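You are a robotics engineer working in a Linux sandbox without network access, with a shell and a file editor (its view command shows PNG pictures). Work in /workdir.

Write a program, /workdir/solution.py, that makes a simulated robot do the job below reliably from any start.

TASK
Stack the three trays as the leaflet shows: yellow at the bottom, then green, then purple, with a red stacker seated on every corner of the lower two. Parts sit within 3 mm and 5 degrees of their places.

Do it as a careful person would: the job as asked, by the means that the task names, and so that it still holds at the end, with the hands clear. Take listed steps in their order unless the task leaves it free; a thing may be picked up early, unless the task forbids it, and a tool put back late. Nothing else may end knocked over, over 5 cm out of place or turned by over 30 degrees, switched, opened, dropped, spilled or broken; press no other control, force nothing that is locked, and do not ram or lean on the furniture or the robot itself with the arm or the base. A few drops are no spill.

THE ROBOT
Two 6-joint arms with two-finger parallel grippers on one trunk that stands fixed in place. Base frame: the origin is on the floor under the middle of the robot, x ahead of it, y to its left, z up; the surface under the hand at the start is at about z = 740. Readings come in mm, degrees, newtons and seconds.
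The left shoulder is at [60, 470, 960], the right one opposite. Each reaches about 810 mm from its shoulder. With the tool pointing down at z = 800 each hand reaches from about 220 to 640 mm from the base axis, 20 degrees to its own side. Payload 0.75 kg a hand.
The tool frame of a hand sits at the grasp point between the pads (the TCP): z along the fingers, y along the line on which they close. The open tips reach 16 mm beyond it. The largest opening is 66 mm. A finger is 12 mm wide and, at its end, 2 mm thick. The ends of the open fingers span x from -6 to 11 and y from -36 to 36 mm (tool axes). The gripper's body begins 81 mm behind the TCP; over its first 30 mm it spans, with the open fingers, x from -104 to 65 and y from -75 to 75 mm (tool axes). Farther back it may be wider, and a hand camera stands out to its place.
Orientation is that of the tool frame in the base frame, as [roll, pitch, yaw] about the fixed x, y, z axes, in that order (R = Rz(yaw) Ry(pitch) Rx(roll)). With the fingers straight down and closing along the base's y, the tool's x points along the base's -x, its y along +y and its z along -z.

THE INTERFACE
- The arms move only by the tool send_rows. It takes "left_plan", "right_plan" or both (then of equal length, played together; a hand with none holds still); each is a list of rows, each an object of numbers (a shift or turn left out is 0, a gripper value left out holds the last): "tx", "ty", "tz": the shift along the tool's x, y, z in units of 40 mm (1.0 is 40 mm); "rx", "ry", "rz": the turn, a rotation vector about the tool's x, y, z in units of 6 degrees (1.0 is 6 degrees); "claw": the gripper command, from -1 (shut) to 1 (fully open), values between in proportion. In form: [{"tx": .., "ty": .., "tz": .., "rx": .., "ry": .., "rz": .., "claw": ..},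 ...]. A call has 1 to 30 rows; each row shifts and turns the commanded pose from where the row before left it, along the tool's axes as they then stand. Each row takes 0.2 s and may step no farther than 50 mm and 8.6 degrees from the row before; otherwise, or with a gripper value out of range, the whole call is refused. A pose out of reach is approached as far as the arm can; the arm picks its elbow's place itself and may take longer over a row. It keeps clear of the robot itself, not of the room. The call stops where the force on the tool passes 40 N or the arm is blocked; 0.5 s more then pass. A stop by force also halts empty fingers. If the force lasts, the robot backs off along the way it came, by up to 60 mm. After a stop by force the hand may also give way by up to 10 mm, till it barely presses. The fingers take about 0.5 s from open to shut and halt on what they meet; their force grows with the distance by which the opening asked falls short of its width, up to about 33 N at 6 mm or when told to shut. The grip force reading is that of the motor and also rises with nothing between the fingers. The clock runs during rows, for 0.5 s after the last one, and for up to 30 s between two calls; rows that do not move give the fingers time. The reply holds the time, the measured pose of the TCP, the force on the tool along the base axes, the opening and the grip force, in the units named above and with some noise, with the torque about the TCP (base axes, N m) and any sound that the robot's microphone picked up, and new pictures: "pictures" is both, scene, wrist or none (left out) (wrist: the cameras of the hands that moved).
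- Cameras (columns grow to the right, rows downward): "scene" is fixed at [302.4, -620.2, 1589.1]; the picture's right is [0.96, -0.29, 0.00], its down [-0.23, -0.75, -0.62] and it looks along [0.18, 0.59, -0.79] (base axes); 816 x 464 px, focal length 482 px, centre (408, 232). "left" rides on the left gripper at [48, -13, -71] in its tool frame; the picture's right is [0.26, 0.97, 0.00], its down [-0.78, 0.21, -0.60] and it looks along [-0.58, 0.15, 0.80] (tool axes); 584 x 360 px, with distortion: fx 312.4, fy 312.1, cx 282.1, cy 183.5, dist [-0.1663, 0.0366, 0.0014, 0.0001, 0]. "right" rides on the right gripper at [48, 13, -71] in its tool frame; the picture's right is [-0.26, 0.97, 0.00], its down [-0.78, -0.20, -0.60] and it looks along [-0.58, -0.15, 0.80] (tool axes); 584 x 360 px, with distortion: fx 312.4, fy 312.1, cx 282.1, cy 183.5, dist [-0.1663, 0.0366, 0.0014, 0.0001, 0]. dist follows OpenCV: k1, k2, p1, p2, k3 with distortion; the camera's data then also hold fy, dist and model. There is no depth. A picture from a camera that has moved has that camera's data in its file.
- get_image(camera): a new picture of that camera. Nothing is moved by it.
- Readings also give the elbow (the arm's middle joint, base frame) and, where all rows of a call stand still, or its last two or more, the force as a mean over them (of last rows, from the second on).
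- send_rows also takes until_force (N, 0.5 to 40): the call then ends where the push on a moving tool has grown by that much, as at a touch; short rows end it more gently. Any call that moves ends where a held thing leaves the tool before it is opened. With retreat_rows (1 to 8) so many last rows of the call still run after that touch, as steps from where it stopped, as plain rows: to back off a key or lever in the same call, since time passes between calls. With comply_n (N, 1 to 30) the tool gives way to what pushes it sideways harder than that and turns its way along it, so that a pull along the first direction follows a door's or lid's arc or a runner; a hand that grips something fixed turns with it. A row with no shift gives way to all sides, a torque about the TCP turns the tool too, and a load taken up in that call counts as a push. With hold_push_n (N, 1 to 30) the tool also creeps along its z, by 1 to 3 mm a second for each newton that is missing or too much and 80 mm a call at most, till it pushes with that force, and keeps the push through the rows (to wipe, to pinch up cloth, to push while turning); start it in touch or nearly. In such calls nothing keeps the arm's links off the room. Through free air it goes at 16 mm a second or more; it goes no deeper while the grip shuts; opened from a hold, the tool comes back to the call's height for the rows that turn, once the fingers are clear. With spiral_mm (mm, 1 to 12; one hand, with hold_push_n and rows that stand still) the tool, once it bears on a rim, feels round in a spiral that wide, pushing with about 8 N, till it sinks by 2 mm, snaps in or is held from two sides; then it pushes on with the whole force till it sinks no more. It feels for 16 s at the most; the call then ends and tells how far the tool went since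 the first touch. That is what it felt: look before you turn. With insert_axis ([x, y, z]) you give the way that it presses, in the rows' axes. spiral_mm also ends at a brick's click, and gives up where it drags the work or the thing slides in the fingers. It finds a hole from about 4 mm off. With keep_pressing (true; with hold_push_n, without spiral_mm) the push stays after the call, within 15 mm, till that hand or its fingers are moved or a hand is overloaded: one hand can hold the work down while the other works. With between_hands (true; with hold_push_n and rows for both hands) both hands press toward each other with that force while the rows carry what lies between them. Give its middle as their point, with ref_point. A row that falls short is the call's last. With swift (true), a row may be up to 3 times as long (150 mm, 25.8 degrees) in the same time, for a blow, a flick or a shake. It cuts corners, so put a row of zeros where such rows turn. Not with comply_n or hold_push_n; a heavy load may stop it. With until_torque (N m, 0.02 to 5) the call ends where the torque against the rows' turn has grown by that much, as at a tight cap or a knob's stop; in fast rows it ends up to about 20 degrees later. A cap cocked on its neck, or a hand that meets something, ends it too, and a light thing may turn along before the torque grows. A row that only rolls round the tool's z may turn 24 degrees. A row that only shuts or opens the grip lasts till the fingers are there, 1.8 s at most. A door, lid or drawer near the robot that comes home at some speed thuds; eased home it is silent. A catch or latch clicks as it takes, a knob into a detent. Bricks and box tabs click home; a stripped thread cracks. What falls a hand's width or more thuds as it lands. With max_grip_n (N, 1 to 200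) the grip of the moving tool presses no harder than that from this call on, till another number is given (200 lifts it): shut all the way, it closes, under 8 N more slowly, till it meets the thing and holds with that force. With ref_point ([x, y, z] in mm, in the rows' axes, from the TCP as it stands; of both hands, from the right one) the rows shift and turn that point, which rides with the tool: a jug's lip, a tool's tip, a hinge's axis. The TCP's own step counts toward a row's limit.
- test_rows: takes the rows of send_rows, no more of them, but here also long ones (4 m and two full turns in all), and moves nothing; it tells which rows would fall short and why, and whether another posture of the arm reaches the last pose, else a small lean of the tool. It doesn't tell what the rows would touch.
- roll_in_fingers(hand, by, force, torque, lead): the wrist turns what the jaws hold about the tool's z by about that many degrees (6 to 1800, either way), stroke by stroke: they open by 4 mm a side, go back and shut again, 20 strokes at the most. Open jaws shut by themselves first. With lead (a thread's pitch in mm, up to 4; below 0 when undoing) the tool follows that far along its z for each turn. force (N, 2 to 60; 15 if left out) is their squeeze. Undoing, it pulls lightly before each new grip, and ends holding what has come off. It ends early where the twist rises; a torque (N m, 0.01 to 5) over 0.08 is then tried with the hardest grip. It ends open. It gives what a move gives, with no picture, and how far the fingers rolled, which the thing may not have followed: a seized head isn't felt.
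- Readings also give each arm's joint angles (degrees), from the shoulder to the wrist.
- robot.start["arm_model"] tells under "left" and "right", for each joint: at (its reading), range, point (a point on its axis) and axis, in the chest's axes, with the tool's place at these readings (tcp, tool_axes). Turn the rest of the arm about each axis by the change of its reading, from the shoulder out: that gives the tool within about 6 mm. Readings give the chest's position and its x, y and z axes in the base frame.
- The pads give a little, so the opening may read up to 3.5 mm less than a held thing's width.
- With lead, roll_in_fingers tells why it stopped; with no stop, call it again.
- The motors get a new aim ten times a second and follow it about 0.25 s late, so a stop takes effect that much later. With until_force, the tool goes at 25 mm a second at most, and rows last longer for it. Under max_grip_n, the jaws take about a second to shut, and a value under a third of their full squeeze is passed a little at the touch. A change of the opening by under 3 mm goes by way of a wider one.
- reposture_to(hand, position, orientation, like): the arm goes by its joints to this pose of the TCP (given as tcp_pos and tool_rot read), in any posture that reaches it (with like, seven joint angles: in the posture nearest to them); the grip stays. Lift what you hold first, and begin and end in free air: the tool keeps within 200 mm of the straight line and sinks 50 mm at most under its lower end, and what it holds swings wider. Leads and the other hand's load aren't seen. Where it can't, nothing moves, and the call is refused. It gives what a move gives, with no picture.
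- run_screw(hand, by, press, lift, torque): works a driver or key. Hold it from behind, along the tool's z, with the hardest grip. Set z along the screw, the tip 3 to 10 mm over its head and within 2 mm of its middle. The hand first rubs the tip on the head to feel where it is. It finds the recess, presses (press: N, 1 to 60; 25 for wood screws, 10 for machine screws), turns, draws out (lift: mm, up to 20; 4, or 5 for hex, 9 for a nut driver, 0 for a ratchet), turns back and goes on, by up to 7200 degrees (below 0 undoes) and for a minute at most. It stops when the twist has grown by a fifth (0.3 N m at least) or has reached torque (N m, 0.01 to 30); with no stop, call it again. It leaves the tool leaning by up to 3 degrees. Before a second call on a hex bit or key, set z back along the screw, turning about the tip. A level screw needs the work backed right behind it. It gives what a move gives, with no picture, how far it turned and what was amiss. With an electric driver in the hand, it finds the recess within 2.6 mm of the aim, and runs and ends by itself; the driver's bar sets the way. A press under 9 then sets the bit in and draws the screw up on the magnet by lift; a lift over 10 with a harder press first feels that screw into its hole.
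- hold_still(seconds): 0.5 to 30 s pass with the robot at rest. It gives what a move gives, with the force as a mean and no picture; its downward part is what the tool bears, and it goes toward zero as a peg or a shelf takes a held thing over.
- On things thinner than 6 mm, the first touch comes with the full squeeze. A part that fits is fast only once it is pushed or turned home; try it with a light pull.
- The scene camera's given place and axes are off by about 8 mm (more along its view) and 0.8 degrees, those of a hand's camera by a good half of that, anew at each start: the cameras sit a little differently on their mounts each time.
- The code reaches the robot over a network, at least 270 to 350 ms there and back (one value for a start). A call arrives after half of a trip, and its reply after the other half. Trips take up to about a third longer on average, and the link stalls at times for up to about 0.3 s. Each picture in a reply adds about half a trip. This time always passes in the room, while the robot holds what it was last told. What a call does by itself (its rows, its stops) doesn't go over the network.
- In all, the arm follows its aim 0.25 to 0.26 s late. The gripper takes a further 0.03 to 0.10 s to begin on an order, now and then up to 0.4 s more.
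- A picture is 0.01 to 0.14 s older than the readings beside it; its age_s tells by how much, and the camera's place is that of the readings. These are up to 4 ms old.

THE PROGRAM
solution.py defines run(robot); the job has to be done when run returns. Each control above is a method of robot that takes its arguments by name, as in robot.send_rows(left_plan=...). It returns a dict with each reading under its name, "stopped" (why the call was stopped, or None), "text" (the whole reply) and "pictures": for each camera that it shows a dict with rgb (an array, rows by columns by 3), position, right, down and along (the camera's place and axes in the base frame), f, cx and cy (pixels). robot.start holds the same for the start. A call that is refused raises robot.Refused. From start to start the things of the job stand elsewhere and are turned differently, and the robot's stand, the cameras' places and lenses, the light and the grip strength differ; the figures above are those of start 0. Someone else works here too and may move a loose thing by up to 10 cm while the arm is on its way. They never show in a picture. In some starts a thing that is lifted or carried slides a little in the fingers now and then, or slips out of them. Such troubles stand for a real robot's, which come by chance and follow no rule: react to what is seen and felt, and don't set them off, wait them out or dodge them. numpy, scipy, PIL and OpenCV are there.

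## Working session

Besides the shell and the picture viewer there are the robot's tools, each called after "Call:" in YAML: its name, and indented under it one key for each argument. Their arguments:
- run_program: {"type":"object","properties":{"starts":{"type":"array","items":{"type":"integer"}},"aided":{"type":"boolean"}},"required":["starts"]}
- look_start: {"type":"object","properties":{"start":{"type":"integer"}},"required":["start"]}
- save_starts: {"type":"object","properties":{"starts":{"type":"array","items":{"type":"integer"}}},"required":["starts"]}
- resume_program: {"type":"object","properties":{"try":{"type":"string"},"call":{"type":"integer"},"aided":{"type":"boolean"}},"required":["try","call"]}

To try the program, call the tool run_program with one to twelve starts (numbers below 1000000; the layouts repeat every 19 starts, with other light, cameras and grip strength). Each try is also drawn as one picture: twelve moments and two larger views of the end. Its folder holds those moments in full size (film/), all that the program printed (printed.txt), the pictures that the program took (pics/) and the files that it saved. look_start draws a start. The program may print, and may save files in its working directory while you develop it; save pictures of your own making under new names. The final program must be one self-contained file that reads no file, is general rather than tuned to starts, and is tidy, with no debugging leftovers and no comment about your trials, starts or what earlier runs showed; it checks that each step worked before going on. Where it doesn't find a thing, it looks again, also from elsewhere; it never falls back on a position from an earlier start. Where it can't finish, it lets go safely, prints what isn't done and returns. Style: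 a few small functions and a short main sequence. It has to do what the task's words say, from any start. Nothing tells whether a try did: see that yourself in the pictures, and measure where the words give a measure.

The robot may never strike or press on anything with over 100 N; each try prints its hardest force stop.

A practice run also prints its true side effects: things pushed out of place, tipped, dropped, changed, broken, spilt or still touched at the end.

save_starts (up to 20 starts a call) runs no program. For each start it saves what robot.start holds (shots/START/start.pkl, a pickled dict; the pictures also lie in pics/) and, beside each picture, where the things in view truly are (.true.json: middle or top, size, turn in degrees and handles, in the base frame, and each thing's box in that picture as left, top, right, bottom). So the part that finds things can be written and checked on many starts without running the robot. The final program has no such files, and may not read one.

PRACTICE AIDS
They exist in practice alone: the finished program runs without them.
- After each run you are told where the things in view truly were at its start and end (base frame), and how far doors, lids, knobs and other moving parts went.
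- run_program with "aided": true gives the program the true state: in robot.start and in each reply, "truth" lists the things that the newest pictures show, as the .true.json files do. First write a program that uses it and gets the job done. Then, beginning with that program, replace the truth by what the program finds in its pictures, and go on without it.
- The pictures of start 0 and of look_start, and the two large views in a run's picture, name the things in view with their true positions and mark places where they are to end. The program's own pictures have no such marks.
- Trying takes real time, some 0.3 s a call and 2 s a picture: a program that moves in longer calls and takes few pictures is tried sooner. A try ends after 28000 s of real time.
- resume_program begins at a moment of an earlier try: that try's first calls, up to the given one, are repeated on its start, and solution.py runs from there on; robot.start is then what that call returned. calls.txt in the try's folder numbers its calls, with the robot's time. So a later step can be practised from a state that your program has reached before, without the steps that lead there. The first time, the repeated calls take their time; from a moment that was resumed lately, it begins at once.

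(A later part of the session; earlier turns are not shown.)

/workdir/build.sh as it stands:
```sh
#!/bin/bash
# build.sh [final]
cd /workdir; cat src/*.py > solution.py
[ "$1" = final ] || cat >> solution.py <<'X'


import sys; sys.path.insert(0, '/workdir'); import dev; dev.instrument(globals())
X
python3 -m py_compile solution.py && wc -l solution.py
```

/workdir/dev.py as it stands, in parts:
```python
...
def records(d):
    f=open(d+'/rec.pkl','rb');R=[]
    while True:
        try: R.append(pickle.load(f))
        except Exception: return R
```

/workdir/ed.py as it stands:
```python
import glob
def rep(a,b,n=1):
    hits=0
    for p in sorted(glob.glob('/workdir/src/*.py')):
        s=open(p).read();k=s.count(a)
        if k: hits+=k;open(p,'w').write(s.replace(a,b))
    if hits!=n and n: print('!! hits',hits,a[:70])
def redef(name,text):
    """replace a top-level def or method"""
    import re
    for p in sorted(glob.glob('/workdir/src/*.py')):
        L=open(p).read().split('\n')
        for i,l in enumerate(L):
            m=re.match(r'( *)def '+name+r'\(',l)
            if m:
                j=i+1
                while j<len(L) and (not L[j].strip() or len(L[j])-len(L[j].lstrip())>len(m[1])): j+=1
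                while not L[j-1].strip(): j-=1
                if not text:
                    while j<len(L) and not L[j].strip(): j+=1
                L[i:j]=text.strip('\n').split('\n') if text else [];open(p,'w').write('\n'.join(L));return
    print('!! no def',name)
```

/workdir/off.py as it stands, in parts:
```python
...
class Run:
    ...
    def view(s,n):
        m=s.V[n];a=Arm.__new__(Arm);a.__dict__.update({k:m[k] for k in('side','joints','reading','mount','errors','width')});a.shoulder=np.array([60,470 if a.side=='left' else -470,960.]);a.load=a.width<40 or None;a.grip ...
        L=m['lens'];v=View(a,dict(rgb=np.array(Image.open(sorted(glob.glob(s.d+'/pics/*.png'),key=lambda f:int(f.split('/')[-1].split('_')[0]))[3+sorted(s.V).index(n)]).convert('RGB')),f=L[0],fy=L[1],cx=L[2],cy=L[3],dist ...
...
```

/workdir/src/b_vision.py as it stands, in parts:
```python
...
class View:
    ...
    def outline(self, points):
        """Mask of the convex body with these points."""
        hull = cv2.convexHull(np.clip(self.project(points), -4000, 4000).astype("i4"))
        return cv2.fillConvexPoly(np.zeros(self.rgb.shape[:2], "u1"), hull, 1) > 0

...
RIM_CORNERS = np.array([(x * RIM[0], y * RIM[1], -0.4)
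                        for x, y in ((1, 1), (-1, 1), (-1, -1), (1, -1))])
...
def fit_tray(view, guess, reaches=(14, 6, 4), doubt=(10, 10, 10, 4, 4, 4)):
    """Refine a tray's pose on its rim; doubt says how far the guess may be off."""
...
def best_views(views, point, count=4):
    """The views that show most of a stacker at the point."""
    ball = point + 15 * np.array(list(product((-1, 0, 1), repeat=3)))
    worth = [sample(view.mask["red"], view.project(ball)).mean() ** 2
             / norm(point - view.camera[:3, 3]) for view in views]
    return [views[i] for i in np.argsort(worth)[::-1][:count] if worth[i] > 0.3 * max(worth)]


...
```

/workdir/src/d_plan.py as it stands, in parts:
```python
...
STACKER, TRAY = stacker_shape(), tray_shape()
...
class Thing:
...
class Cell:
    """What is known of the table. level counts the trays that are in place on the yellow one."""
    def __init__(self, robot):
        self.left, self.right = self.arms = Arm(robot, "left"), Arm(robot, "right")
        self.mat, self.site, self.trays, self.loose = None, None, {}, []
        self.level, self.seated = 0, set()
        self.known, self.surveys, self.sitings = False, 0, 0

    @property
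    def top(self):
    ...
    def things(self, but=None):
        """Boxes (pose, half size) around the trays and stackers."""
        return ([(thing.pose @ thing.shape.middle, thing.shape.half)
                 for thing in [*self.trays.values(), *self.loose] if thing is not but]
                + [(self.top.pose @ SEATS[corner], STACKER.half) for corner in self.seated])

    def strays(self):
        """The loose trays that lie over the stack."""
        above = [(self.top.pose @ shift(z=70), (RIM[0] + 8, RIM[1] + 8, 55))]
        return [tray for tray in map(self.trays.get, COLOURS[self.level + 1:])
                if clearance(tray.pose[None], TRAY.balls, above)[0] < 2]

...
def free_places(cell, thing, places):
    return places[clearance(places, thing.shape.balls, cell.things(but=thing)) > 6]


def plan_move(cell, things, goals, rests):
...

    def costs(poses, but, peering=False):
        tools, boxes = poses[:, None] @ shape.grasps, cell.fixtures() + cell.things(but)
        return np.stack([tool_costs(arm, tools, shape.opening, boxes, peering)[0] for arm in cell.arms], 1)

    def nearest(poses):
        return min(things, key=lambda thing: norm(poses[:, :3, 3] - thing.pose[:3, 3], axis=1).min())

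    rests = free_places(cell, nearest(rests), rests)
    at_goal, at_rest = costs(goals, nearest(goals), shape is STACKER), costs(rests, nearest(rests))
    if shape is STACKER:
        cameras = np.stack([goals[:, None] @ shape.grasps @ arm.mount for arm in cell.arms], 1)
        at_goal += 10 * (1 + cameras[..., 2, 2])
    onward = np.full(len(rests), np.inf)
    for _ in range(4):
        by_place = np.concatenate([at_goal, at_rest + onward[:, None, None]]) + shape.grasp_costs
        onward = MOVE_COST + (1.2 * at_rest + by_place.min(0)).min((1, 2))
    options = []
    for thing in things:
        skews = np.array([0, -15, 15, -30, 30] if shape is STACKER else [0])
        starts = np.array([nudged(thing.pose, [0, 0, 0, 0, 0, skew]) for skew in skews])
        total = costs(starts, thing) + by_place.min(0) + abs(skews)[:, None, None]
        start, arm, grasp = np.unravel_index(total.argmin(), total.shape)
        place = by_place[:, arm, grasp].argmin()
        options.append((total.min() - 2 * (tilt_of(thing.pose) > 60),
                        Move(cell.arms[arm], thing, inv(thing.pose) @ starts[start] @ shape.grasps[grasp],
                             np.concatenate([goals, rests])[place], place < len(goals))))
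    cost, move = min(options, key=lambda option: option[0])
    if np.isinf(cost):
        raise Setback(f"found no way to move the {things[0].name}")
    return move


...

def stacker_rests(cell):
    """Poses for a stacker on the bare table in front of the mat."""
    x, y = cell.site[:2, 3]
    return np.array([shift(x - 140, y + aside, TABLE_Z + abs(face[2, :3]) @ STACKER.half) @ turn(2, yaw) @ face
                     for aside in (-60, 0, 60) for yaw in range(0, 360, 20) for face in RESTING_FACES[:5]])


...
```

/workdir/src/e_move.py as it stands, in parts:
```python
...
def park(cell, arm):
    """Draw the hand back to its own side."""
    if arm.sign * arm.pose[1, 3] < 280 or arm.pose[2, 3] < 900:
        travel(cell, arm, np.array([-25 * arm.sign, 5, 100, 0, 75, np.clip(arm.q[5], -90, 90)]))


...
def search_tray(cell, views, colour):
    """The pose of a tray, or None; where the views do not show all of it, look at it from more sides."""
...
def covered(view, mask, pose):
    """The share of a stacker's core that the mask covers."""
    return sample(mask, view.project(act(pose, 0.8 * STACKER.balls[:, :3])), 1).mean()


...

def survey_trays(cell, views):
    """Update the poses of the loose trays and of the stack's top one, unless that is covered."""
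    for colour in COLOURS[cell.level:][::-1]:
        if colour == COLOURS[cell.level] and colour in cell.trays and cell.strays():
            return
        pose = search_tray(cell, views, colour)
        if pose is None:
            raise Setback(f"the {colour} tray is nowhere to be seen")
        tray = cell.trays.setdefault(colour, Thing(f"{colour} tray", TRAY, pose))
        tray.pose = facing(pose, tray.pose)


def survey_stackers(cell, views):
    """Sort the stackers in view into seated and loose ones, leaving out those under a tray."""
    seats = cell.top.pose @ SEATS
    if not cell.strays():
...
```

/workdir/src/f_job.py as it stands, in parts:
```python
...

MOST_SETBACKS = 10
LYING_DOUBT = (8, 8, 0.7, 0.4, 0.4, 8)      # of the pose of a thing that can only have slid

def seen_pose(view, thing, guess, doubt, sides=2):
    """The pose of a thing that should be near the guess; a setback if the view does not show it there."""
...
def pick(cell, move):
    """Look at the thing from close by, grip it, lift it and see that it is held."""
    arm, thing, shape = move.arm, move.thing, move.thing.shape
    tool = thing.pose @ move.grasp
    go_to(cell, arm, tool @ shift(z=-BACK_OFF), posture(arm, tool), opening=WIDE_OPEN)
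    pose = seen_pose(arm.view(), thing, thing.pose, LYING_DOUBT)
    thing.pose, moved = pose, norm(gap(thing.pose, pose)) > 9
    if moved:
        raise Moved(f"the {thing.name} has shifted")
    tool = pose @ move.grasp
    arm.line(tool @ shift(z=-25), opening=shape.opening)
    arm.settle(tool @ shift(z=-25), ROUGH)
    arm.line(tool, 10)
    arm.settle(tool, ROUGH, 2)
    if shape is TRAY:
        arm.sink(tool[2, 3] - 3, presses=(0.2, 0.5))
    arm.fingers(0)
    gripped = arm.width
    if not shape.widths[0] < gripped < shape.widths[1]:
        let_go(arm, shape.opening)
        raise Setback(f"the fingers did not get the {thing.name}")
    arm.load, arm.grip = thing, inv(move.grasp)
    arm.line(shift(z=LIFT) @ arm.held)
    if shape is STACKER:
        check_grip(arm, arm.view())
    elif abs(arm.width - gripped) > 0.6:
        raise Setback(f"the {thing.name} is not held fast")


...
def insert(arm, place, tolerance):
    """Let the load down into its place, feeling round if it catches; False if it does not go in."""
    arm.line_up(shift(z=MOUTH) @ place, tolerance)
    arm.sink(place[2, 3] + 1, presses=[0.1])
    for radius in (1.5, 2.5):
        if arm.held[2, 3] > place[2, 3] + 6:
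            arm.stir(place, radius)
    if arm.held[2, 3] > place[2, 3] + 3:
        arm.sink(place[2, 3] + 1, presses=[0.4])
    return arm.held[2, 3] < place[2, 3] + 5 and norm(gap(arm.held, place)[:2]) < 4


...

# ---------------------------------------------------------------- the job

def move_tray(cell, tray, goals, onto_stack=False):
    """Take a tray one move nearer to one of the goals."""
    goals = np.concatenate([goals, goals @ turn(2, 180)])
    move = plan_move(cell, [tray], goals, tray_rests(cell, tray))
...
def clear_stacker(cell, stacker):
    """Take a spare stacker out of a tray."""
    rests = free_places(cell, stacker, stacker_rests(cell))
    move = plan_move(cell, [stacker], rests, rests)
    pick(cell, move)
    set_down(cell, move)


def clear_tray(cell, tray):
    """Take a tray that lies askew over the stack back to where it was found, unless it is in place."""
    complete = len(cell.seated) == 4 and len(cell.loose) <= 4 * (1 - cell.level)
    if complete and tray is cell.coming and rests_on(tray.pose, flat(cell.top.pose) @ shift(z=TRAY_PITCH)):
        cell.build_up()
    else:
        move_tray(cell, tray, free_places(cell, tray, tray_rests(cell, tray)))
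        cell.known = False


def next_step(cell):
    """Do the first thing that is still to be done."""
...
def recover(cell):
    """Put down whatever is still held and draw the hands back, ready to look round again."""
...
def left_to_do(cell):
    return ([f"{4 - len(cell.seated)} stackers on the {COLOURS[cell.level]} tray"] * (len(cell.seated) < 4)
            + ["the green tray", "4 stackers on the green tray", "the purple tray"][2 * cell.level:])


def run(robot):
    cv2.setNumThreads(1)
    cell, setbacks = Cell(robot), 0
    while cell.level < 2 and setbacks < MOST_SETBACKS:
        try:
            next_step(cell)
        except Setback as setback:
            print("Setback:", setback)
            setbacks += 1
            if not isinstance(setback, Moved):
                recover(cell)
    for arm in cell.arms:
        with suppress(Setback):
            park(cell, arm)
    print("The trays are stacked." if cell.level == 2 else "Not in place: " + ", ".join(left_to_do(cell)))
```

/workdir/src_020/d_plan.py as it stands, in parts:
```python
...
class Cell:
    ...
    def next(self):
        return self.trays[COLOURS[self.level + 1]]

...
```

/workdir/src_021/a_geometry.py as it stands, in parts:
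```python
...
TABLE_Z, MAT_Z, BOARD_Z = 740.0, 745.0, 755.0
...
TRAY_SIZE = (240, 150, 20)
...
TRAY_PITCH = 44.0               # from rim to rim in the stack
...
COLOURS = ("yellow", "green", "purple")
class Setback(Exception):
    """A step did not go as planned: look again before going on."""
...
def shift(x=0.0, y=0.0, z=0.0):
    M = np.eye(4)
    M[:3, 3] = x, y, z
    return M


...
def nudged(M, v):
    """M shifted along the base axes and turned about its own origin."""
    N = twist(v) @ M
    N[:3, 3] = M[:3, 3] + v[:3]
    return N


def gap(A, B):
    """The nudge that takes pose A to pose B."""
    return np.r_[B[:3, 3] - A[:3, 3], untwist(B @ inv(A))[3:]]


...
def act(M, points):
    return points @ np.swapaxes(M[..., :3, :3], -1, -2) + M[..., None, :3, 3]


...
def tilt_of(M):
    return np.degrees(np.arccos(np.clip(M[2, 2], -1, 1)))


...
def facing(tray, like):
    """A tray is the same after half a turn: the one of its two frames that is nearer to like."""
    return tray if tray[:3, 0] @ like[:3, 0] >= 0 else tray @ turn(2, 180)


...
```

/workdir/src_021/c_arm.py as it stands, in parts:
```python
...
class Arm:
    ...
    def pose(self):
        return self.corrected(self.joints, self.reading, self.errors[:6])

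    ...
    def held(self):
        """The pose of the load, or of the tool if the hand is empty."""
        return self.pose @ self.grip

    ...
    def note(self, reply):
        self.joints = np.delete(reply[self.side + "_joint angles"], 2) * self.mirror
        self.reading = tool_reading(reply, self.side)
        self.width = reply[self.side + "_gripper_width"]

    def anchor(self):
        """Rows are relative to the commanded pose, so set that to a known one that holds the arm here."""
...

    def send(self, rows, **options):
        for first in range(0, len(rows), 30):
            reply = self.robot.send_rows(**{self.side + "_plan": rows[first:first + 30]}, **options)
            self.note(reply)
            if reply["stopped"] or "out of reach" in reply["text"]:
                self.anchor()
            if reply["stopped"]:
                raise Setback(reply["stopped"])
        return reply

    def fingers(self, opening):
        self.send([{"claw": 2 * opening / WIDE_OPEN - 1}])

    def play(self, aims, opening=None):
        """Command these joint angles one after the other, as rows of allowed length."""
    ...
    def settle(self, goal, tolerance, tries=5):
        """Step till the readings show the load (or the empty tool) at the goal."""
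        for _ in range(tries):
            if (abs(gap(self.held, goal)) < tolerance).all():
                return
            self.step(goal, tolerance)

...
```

View /workdir/v/a.png

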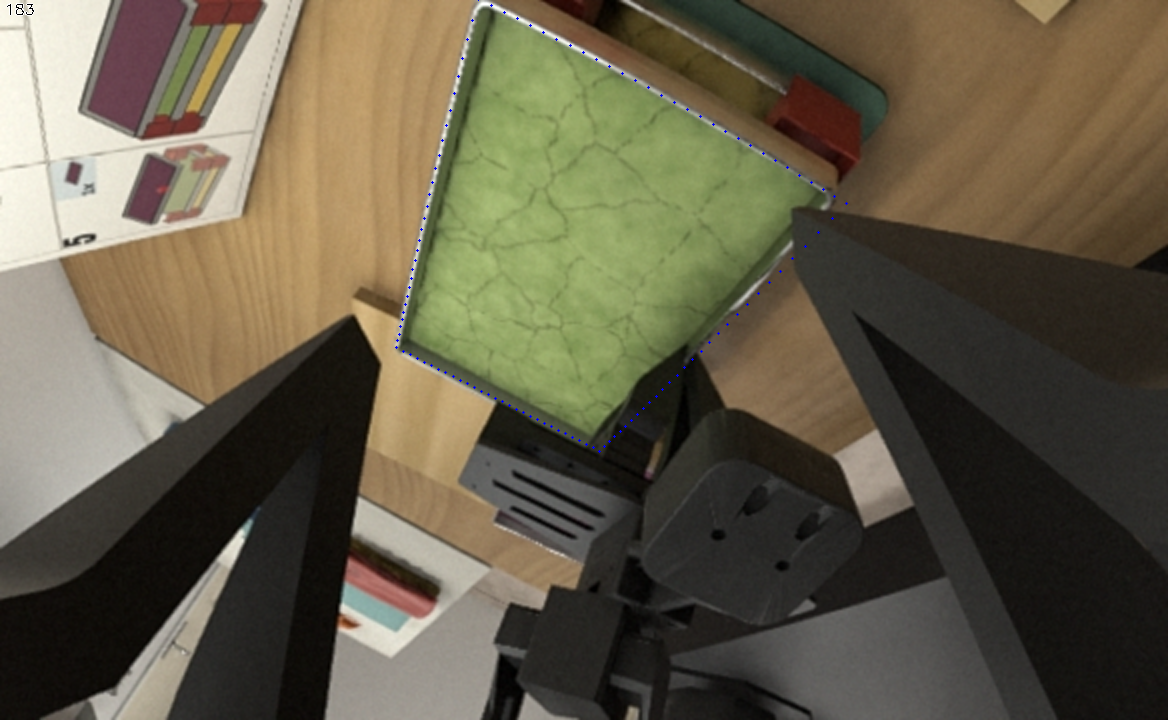

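```bash
cd /workdir && cat > t16.py <<'X'
# watch_grip regression
exec(open('/workdir/off.py').read())
FIST=np.array([(x, k*y, z) for x in (-35, 40) for k in (-1,1) for y, z in ((6, 16), (45, -70))])
for d in sorted(sum((glob.glob('runs/'+a) for a in sys.argv[1:]),[])):
    R=Run(d[5:]);e0=0
    for s in R.seen:
        if 'tray' not in s[2]: continue
        nm=dict(yellow='egg',green='pea',purple='berry')[s[2].split()[0]];t=[t for t in R.reply[s[1]]['truth'] if nm in t['name']]
        if not t: continue
        t=t[0]
        if tuple(s[4])==(8,8,4,2,2,4) and s[5] is not None: e0=(s[5]@shift(z=-10))[:3,3]-t['centre']
        if tuple(s[4])!=(8,8,8,5,5,5): continue
        v=R.view(s[1]);o=R.view(max(n for n in R.V if R.V[n]['side']!=v.arm.side and n<s[1])).arm;o.note(R.reply[s[1]])
        out=[]
        for k in(0,1,2):
            if k: v.blind|=v.outline(act(o.pose,FIST))
            f=fit_tray(v,s[3],(12,5,4),s[4] if k<2 else (3,3,3,2,2,2));out.append(f"{f.sides} {f.support:.2f} {((f.pose@shift(z=-10))[:3,3]-t['centre']-e0).round(1)} {tilt_of(f.pose)-t['tilt']:.1f}")
        print(d[12:],s[1],' | '.join(out))
X
python3 t16.py '02[01]*' | sed 's/  */ /g;s/\[ /[/g;s/ \]/]/g'
```

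```text
Traceback (most recent call last):
  File "/workdir/t16.py", line 13, in <module>
    v=R.view(s[1]);o=R.view(max(n for n in R.V if R.V[n]['side']!=v.arm.side and n<s[1])).arm;o.note(R.reply[s[1]])
                                                                                              ~~~~~~^^^^^^^^^^^^^^^
  File "<string>", line 615, in note
AttributeError: 'Arm' object has no attribute 'mirror'
```

```bash
cd /workdir && sed -i "s/a.load=a.width<40 or None;/a.load=a.width<40 or None;a.sign=k=1 if a.side=='left' else -1;a.mirror=np.array([-k,1,1,-k,1,-k]);/" off.py && python3 t16.py '02[01]*' | sed 's/  */ /g;s/\[ /[/g;s/ \]/]/g'
```

```text
rt1 463 4 0.82 [0.6 -0.7 0.4] 0.0 | 4 0.98 [0.6 -0.7 0.5] 0.3 | 4 0.98 [0.6 -0.7 0.4] 0.2
rt1 465 4 0.80 [0.7 -0.6 0.8] 0.5 | 4 0.95 [0.7 -0.6 0.9] 0.7 | 4 0.95 [0.7 -0.7 0.9] 0.7
rt1 647 4 0.84 [0.1 -1.2 0.9] 0.9 | 4 1.00 [0.1 -1.2 0.9] 0.8 | 4 1.00 [0.1 -1.2 0.9] 0.8
rt1 649 4 0.84 [-0.2 -0.9 0.6] -0.7 | 4 1.00 [-0.1 -0.9 0.6] -0.7 | 4 1.00 [-0.1 -0.9 0.6] -0.7
rt14 273 4 0.83 [0.2 0.3 0.9] -0.1 | 4 0.99 [0.3 0.3 0.9] 0.1 | 4 0.99 [0.2 0.3 0.9] -0.0
rt14 275 4 0.82 [0.4 0. 0.4] 0.3 | 4 0.99 [0.4 0. 0.5] 0.4 | 4 0.99 [0.4 0. 0.5] 0.4
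rt14 567 4 0.94 [-0.2 -0.8 1.] 0.7 | 4 1.00 [-0.2 -0.8 1.] 0.8 | 4 1.00 [-0.2 -0.8 0.9] 0.7
rt14 569 4 0.91 [-0.3 -0.5 0.4] 0.4 | 4 1.00 [-0.3 -0.5 0.4] 0.4 | 4 1.00 [-0.3 -0.5 0.4] 0.4
rt16 211 4 0.82 [-1.1 -0.8 -0.1] -0.2 | 4 0.99 [-1.1 -0.7 -0.2] -0.2 | 4 0.99 [-1.1 -0.8 -0.1] -0.3
rt16 213 4 0.82 [-0.3 0.4 0.5] 0.1 | 4 0.98 [-0.3 0.4 0.4] 0.1 | 4 0.98 [-0.3 0.4 0.5] 0.1
rt16 488 4 0.83 [-0.6 -1.4 0.8] -0.3 | 4 0.98 [-0.6 -1.5 0.9] -0.2 | 4 0.99 [-0.6 -1.5 0.9] -0.3
rt16 490 4 0.84 [0.3 -0.4 1.] 0.8 | 4 1.00 [0.2 -0.5 1.2] 0.7 | 4 1.00 [0.2 -0.5 1.2] 0.6
rt2 320 4 0.84 [1. -0.6 0.9] 0.5 | 4 1.00 [1. -0.6 1.] 0.6 | 4 1.00 [1. -0.6 1.] 0.6
rt2 322 4 0.82 [0.4 -0.6 0.7] 0.5 | 4 1.00 [0.4 -0.6 0.8] 0.7 | 4 1.00 [0.4 -0.6 0.8] 0.7
rt5 349 4 0.84 [-2.6 -0.7 0.2] -1.2 | 4 1.00 [-2.5 -0.6 0.2] -1.1 | 4 1.00 [-2.5 -0.6 0.2] -1.1
rt5 351 4 0.69 [-1.4 -1.7 -0.6] 0.4 | 4 0.91 [-1.3 -0.5 0.7] 0.2 | 4 0.91 [-1.3 -0.6 0.7] 0.1
rt8 198 4 0.83 [-0.4 -0.7 1.1] 0.0 | 4 0.98 [-0.3 -0.7 1.] 0.1 | 4 0.98 [-0.3 -0.7 1.] 0.0
rt8 200 3 0.66 [-0.6 -0.9 1.4] 0.1 | 4 0.93 [-0.6 -1. 1.4] 0.1 | 4 0.92 [-0.6 -1. 1.4] 0.1
rt8 544 4 0.84 [0.8 -0.5 0.9] 0.1 | 4 1.00 [0.8 -0.5 1.] 0.2 | 4 1.00 [0.8 -0.4 0.9] 0.1
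rt8 546 4 0.72 [1. -1.6 -0.] 1.1 | 3 0.80 [0.8 -0.7 1.4] 0.5 | 3 0.80 [0.8 -0.8 1.2] 0.3
rt19 209 4 0.82 [-0.3 0.7 0.6] -0.6 | 4 0.97 [-0.3 0.7 0.6] -0.7 | 4 0.98 [-0.4 0.6 0.6] -0.8
rt19 211 4 0.82 [-0.7 0.1 0.8] -0.6 | 4 0.99 [-0.7 0.2 0.8] -0.6 | 4 0.99 [-0.7 0.2 0.8] -0.6
rt19 344 4 0.84 [-0.9 0.1 0.3] 0.3 | 4 0.99 [-0.9 0.1 0.3] 0.4 | 4 0.99 [-0.9 0.1 0.4] 0.3
rt19 346 4 0.85 [-0.5 0.6 0.1] -0.8 | 4 1.00 [-0.5 0.6 0.1] -0.8 | 4 1.00 [-0.5 0.6 0.2] -0.8
rt22 200 4 0.77 [-0.7 -1. 0.7] -0.4 | 4 0.95 [-0.6 -0.9 0.6] -0.4 | 4 0.94 [-0.6 -0.9 0.6] -0.5
rt22 202 4 0.73 [-0.4 -0.8 1.1] 0.5 | 4 0.93 [-0.4 -0.8 1.] 0.3 | 4 0.93 [-0.4 -0.8 1.] 0.3
rt22 350 3 0.72 [-0.6 -1.5 2.8] -0.2 | 4 1.00 [-0.2 -0.5 1.6] -0.0 | 4 1.00 [-0.2 -0.5 1.6] -0.1
rt22 352 3 0.71 [-0.6 -0.5 1.2] 0.2 | 4 1.00 [-0.6 -0.4 1.] 0.2 | 4 1.00 [-0.6 -0.4 1.1] 0.2
rt23 219 4 0.79 [-1.4 0.5 1.] -0.3 | 4 0.96 [-1.3 0.7 0.9] -0.2 | 4 0.95 [-1.3 0.6 0.9] -0.3
rt23 221 4 0.79 [-0.4 0.5 0.5] -0.2 | 4 0.92 [-0.3 0.6 0.5] -0.4 | 4 0.92 [-0.3 0.6 0.4] -0.3
rt23 399 4 0.83 [-0.7 -1.2 1.5] -0.0 | 4 1.00 [-0.8 -1.3 1.6] -0.0 | 4 1.00 [-0.8 -1.3 1.6] -0.1
rt23 401 4 0.82 [-1.2 -0.3 0.8] -0.5 | 4 0.99 [-1.3 -0.3 0.8] -0.6 | 4 0.99 [-1.3 -0.3 0.8] -0.6
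rt25 540 4 0.84 [-0.4 -0.3 0.2] -0.0 | 4 1.00 [-0.4 -0.3 0.2] 0.1 | 4 1.00 [-0.4 -0.3 0.2] 0.0
rt25 542 4 0.83 [-0. 0. 0.5] 0.2 | 4 0.99 [0. 0. 0.5] 0.1 | 4 0.99 [0. 0. 0.5] 0.1
rt25 714 4 0.85 [0.1 -0.9 0.2] 0.1 | 4 1.00 [0.1 -0.9 0.3] 0.2 | 4 1.00 [0.1 -0.9 0.2] 0.1
rt25 716 4 0.83 [-0.4 -0.9 1.1] -0.6 | 4 0.99 [-0.4 -0.9 1.1] -0.6 | 4 0.99 [-0.4 -0.9 1.1] -0.6
rt26 198 4 0.79 [0.2 0.1 0.] 0.5 | 4 0.90 [0.2 0.2 0.] 0.6 | 4 0.91 [0.2 0.1 0.] 0.4
rt26 200 4 0.80 [0.5 -0.6 0.6] -0.5 | 4 0.97 [0.5 -0.6 0.5] -0.5 | 4 0.97 [0.5 -0.6 0.5] -0.5
rt26 388 4 0.88 [0.4 0.2 -0.2] -0.2 | 4 0.97 [0.3 -0. -0.] -0.3 | 4 0.98 [0.3 -0.1 0.] -0.3
rt26 390 4 0.80 [0.3 -0.4 0.8] 0.3 | 4 0.99 [0.3 -0.4 0.8] 0.2 | 4 0.99 [0.3 -0.4 0.8] 0.2
rt28 215 4 0.81 [-0.1 0.3 0.4] 0.1 | 4 0.98 [-0.1 0.3 0.5] 0.4 | 4 0.98 [-0.1 0.3 0.5] 0.3
rt28 217 4 0.83 [-0.4 0.3 0.3] 0.2 | 4 0.99 [-0.4 0.4 0.4] 0.1 | 4 0.98 [-0.4 0.3 0.4] 0.1
rt28 348 3 0.68 [-1.5 -1.4 1.9] -0.3 | 4 1.00 [-1.1 -0.5 1.] -0.1 | 4 1.00 [-1.2 -0.6 1.] -0.1
rt28 350 4 0.71 [-0.3 -0.6 0.4] -0.6 | 4 0.92 [-0.3 -0.6 0.5] -0.6 | 4 0.92 [-0.3 -0.6 0.5] -0.6
rt34 261 4 0.82 [-0.6 -1.3 1.1] 0.5 | 4 0.98 [-0.6 -1.3 1.1] 0.5 | 4 0.98 [-0.6 -1.2 1.1] 0.3
rt34 263 4 0.77 [-0. -0.7 0.7] -0.9 | 4 0.90 [0. -0.7 0.7] -0.9 | 4 0.90 [-0. -0.7 0.7] -0.9
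rt34 523 4 0.83 [-0.2 -1.2 -0.1] 0.5 | 4 0.99 [-0.2 -1.2 -0.2] 0.5 | 4 0.99 [-0.4 -1.3 -0.1] 0.2
rt34 525 4 0.83 [0.2 -0.8 0.4] 0.9 | 4 0.99 [0.2 -0.7 0.2] 0.8 | 4 0.99 [0.1 -0.9 0.4] 0.7
rt36 181 4 0.82 [-0.1 0.8 0.7] -0.3 | 4 0.99 [-0.1 0.7 0.9] -0.1 | 4 0.98 [-0.1 0.7 0.9] -0.2
rt36 183 3 0.58 [-1.6 -3.9 3.2] 2.2 | 4 0.91 [-0.3 0.1 0.8] -0.7 | 4 0.91 [-0.3 0.1 0.8] -0.7
rt36 243 4 0.84 [-0.7 0.6 1.] -0.1 | 4 1.00 [-0.6 0.6 1.] 0.1 | 4 1.00 [-0.6 0.6 1.] -0.0
rt36 245 4 0.73 [-0.3 -0.6 0.4] 1.0 | 4 0.86 [-0. -0.1 1.] -0.5 | 4 0.91 [-0. -0.1 1.2] -0.6
rt36 384 4 0.83 [-0.2 -0.3 1.1] -0.0 | 4 1.00 [-0.2 -0.3 1.1] 0.0 | 4 1.00 [-0.2 -0.2 1.] -0.1
rt36 386 4 0.83 [-0.1 -1. 0.9] -0.4 | 4 0.96 [-0.1 -1. 0.9] -0.5 | 4 0.96 [-0.1 -1. 0.9] -0.5
```

```bash
cd /workdir && cat > e1.py <<'X'
from ed import *
redef('watch_grip','''
def watch_grip(arm, watcher):
    """Measure with the other hand's camera how a tray hangs in the fingers, which hide some of its rim."""
    view = watcher.view()
    fingers = [*product((-35, 40), (-6, 6), [16]), *product((-35, 40), (-45, 45), [-70])]
    view.blind |= view.outline(act(arm.pose, np.array(fingers)))
    arm.grip = inv(arm.pose) @ seen_pose(view, arm.load, arm.held, (8, 8, 8, 5, 5, 5), sides=3)
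''')
X
python3 e1.py; cat > t17.py <<'X'
# true offsets in the stack over time
import dev,glob,sys,numpy as np
np.set_printoptions(precision=1,suppress=True)
A=[]
for d in sorted(sum((glob.glob('runs/'+a) for a in sys.argv[1:]),[])):
    R=[(r[1],r[3]['truth']) for r in dev.records(d) if r[0]=='reply' and r[3].get('truth')]
    ok=[int(l.split()[0]) for l in open(d+'/trace.txt') if 'seat_tray ok' in l]
    if len(ok)<2: continue
    def at(n,nm): return next(np.array(t['centre'][:2]) for k,T in R[::-1] if k<=n for t in T if nm in t['name'])
    A.append(np.r_[at(ok[0],'pea')-at(ok[0],'egg'),at(ok[1]-14,'pea')-at(ok[1]-14,'egg'),at(ok[1],'pea')-at(ok[1],'egg'),at(ok[1],'berry')-at(ok[1],'egg')]);print(d,A[-1])
print(np.mean(A,0),np.std(A,0))
X
python3 t17.py '02[01]*'; python3 -c "
import json,glob
print(json.dumps(json.load(open(glob.glob('/workdir/shots/0/pics/*scene.true.json')[0])))[:1500])"
```

```text
runs/020_start1 [-1.  1. -1.  0. -1.  0.  0.  1.]
runs/020_start14 [-1.  1. -1. -1. -1. -1.  0. -1.]
runs/020_start16 [-1.  0. -1. -1. -1.  0. -1.  1.]
runs/020_start8 [-1.  1. -1.  1. -1.  1. -1.  2.]
runs/021_start19 [ 0.  0. -1.  1. -1.  1. -1.  0.]
runs/021_start22 [ 0.  1.  0.  1.  0.  1. -1.  2.]
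runs/021_start23 [ 0. -1. -1.  1. -1.  1. -1.  1.]
runs/021_start25 [-1.  0. -1.  1. -1.  1. -2.  2.]
runs/021_start26 [ 0. -1. -1. -1. -1. -1. -1.  0.]
runs/021_start28 [ 0.  1. -1.  0. -1.  0. -1.  1.]
runs/021_start34 [ 0.  0. -1.  0. -1.  0. -2.  0.]
runs/021_start36 [ 0. -1. -1.  0. -1.  0. -2.  0.]
[-0.4  0.2 -0.9  0.2 -0.9  0.2 -1.1  0.8] [0.5 0.8 0.3 0.8 0.3 0.7 0.6 0.9]
{"time_s": 0.0, "things": [{"name": "egg tray", "centre": [539.0, -68.0, 755.0], "size": [240.0, 150.0, 20.0], "yaw": -166.0, "tilt": 0, "foot_top_z": [745.0, 765.0], "box": [397, 211, 503, 312]}, {"name": "pea soup tray", "centre": [614.0, 280.0, 765.0], "size": [240.0, 150.0, 20.0], "yaw": -99.0, "tilt": 0, "foot_top_z": [755.0, 775.0], "box": [387, 109, 459, 181]}, {"name": "berry puree tray", "centre": [440.0, 308.0, 765.0], "size": [240.0, 150.0, 20.0], "yaw": -99.0, "tilt": 0, "foot_top_z": [755.0, 775.0], "box": [322, 115, 387, 188]}, {"name": "corner stacker", "centre": [356.0, -290.0, 761.0], "size": [34.0, 34.0, 43.0], "yaw": -38.0, "tilt": 0, "foot_top_z": [740.0, 783.0], "box": [367, 361, 393, 394]}, {"name": "corner stacker", "centre": [518.0, -349.0, 776.0], "size": [34.0, 34.0, 43.0], "yaw": 131.0, "tilt": 0, "foot_top_z": [755.0, 798.0], "box": [465, 363, 493, 398]}, {"name": "corner stacker", "centre": [460.0, -403.0, 776.0], "size": [34.0, 34.0, 43.0], "yaw": 78.0, "tilt": 0, "foot_top_z": [755.0, 798.0], "box": [446, 405, 472, 436]}, {"name": "corner stacker", "centre": [538.0, -280.0, 776.0], "size": [34.0, 34.0, 43.0], "yaw": -163.0, "tilt": 0, "foot_top_z": [755.0, 798.0], "box": [461, 325, 490, 359]}, {"name": "corner stacker", "centre": [581.0, -418.0, 776.0], "size": [34.0, 34.0, 43.0], "yaw": 107.0, "tilt": 0, "foot_top_z": [755.0, 798.0], "box": [513, 390, 547, 426]}, {"name":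 "corner stacker", "centre": [607.0, -259.0, 776.0], "size": [34.0, 34.0, 
```

```bash
cd /workdir && cat > e1.py <<'X'
from ed import *
rep('''    return arm.held[2, 3] < place[2, 3] + 5 and norm(gap(arm.held, place)[:2]) < 4
''','''    off = gap(arm.held, place)
    if off[2] < -5 or norm(off[:2]) > 4:
        return False
    arm.settle(nudged(arm.held, off * [1, 1, 0, 0, 0, 1]), tolerance, 1)
    return True
''')
rep("Let the load down into its place, feeling round if it catches; False if it does not go in.","Let the load down into its place, feeling round if it catches, and centre it; False if it stays out.")
rep("if worth[i] > 0.3 * max(worth)]","if worth[i] >= 0.3 * max(worth)]")
rep('''norm(poses[:, :3, 3] - thing.pose[:3, 3], axis=1).min())''','''norm(poses[:, :3, 3] - thing.pose[:3, 3], axis=1).min(initial=999))''')
rep('''    rests = free_places(cell, nearest(rests), rests)
''','''    if not len(goals):
        raise Setback(f"found no free place for the {things[0].name}")
    rests = free_places(cell, nearest(rests), rests)
''')
rep('''        total = costs(starts, thing) + by_place.min(0) + abs(skews)[:, None, None]
''','''        total = costs(starts, thing) + by_place.min(0) + abs(skews)[:, None, None]
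        for tool in cell.failed_picks:
            total += 5 * (abs(starts[:, None, None] @ shape.grasps - tool) < (0.25, 0.25, 0.25, 10)).all((-1, -2))
''')
rep('''        self.known, self.surveys, self.sitings = False, 0, 0
''','''        self.known, self.surveys, self.sitings = False, 0, 0
        self.last_pick, self.failed_picks = np.eye(4), []
''')
rep('''    tool = pose @ move.grasp
    arm.line''','''    tool = cell.last_pick = pose @ move.grasp
    arm.line''')
rep('''    cell.known = False
    for arm in cell.arms:''','''    cell.known = False
    cell.failed_picks.append(cell.last_pick)
    for arm in cell.arms:''')
rep("def stacker_rests(cell):","def stacker_rests(cell, asides=(-60, 0, 60)):")
rep("for aside in (-60, 0, 60) for yaw","for aside in asides for yaw")
rep("free_places(cell, stacker, stacker_rests(cell))","free_places(cell, stacker, stacker_rests(cell, (-120, -60, 0, 60)))")
redef('survey_trays','''
def survey_trays(cell, views):
    """Update the poses of the trays from the top down, as far as they are not covered."""
    for level, colour in reversed(list(enumerate(COLOURS))):
        if level < cell.level or (level == cell.level and colour in cell.trays and cell.strays()):
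            return
        pose = search_tray(cell, views, colour)
        if pose is None:
            raise Setback(f"the {colour} tray is nowhere to be seen")
        tray = cell.trays.setdefault(colour, Thing(f"{colour} tray", TRAY, pose))
        tray.pose = facing(pose, tray.pose)
        heights = act(pose, RIM_CORNERS)[:, 2] - (MAT_Z + TRAY_SIZE[2] + TRAY_PITCH)
        if level == cell.level == 1 and abs(heights).max() > 7:
            cell.level, cell.seated = 0, set(range(4))
''')
rep("MOST_SETBACKS = 10\n","")
rep('''# ---------------------------------------------------------------- the job
''','''# ---------------------------------------------------------------- the job

MOST_STEPS = 55

''')
redef('run','''
def run(robot):
    cv2.setNumThreads(1)
    cell = Cell(robot)
    for _ in range(MOST_STEPS):
        try:
            next_step(cell)
        except Moved as change:
            print("Planning anew:", change)
        except Setback as setback:
            print("Setback:", setback)
            recover(cell)
        if cell.level == 2:
            break
    for arm in cell.arms:
        with suppress(Setback):
            park(cell, arm)
    print("The trays are stacked." if cell.level == 2 else "Not in place: " + ", ".join(left_to_do(cell)))
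''')
redef('send','''
    def send(self, rows, **options):
        for first in range(0, len(rows), 30):
            try:
                reply = self.robot.send_rows(**{self.side + "_plan": rows[first:first + 30]}, **options)
            except self.robot.Refused as refusal:
                raise Setback(f"a move was refused: {refusal}") from refusal
            self.note(reply)
            if reply["stopped"] or "out of reach" in reply["text"]:
                self.anchor()
            if reply["stopped"]:
                raise Setback(reply["stopped"])
        return reply
''')
X
python3 e1.py; ./build.sh; timeout 500 python3 t4.py 2 2 6 8 12 16 | cut -c1-250
```

```text
1499 solution.py
2 14 0.6s r8>8(c44,j55) r22>22(c16,j57) r0>0l22>22(c16,j59) r34>34(c9,j62) r22>22(c16,j37) T l16>16(c52,j55) r11>11(c26,j58) r0>0l22>22(c16,j55) r34>34(c9,j58) r22>22!r45>45(c13,j30) T l16>16(c52,j53)
6 17 0.5s r0>0(c37,j60) r22>22(c16,j54) r0>0l22>22(c16,j60) r11>11(c26,j51) r34>34(c9,j63) T l16>16(c52,j58) r0>0r22>22(c16,j50) r2>22l22>22(c16,j59) r11>11r45>45(c13,j30) r11>11r34>56l22>22(c16,j39) T l16>16(c22,j54)
8 15 0.6s l0>0(c37,j51) r22>22(c16,j53) r0>0l22>22(c16,j44) r22>22(c16,j37) r34>34(c9,j64) T l0>0(c37,j47) r22>22(c16,j46) r0>0l11>11(c26,j43) r22>22(c16,j32) r4>11r34>56l0>0(c37,j31) T l0>0(c37,j44)
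12 17 0.5s l16>16l0>0(c37,j57) r34>34(c9,j56) r21>0l22>22(c16,j56) r11>11l22>22(c16,j55) r22>22(c16,j43) T l0>0(c37,j55) r22>22(c16,j58) r0>0l22>22(c16,j52) r11>11l45>45(c13,j29) r34>56r11>11(c26,j42) T l0>0(c37,j52)
16 16 0.5s l16>16(c52,j57) r22>22(c16,j58) r0>0l22>22(c16,j57) r22>22(c16,j40) l34>34(c9,j40) T l8>8(c44,j59) r45>45(c13,j46) r0>0l22>22(c16,j53) r22>22r11>11(c26,j40) r45>45!~r0>0l45>45(c13,j34) T l16>16(c52,j50)
```

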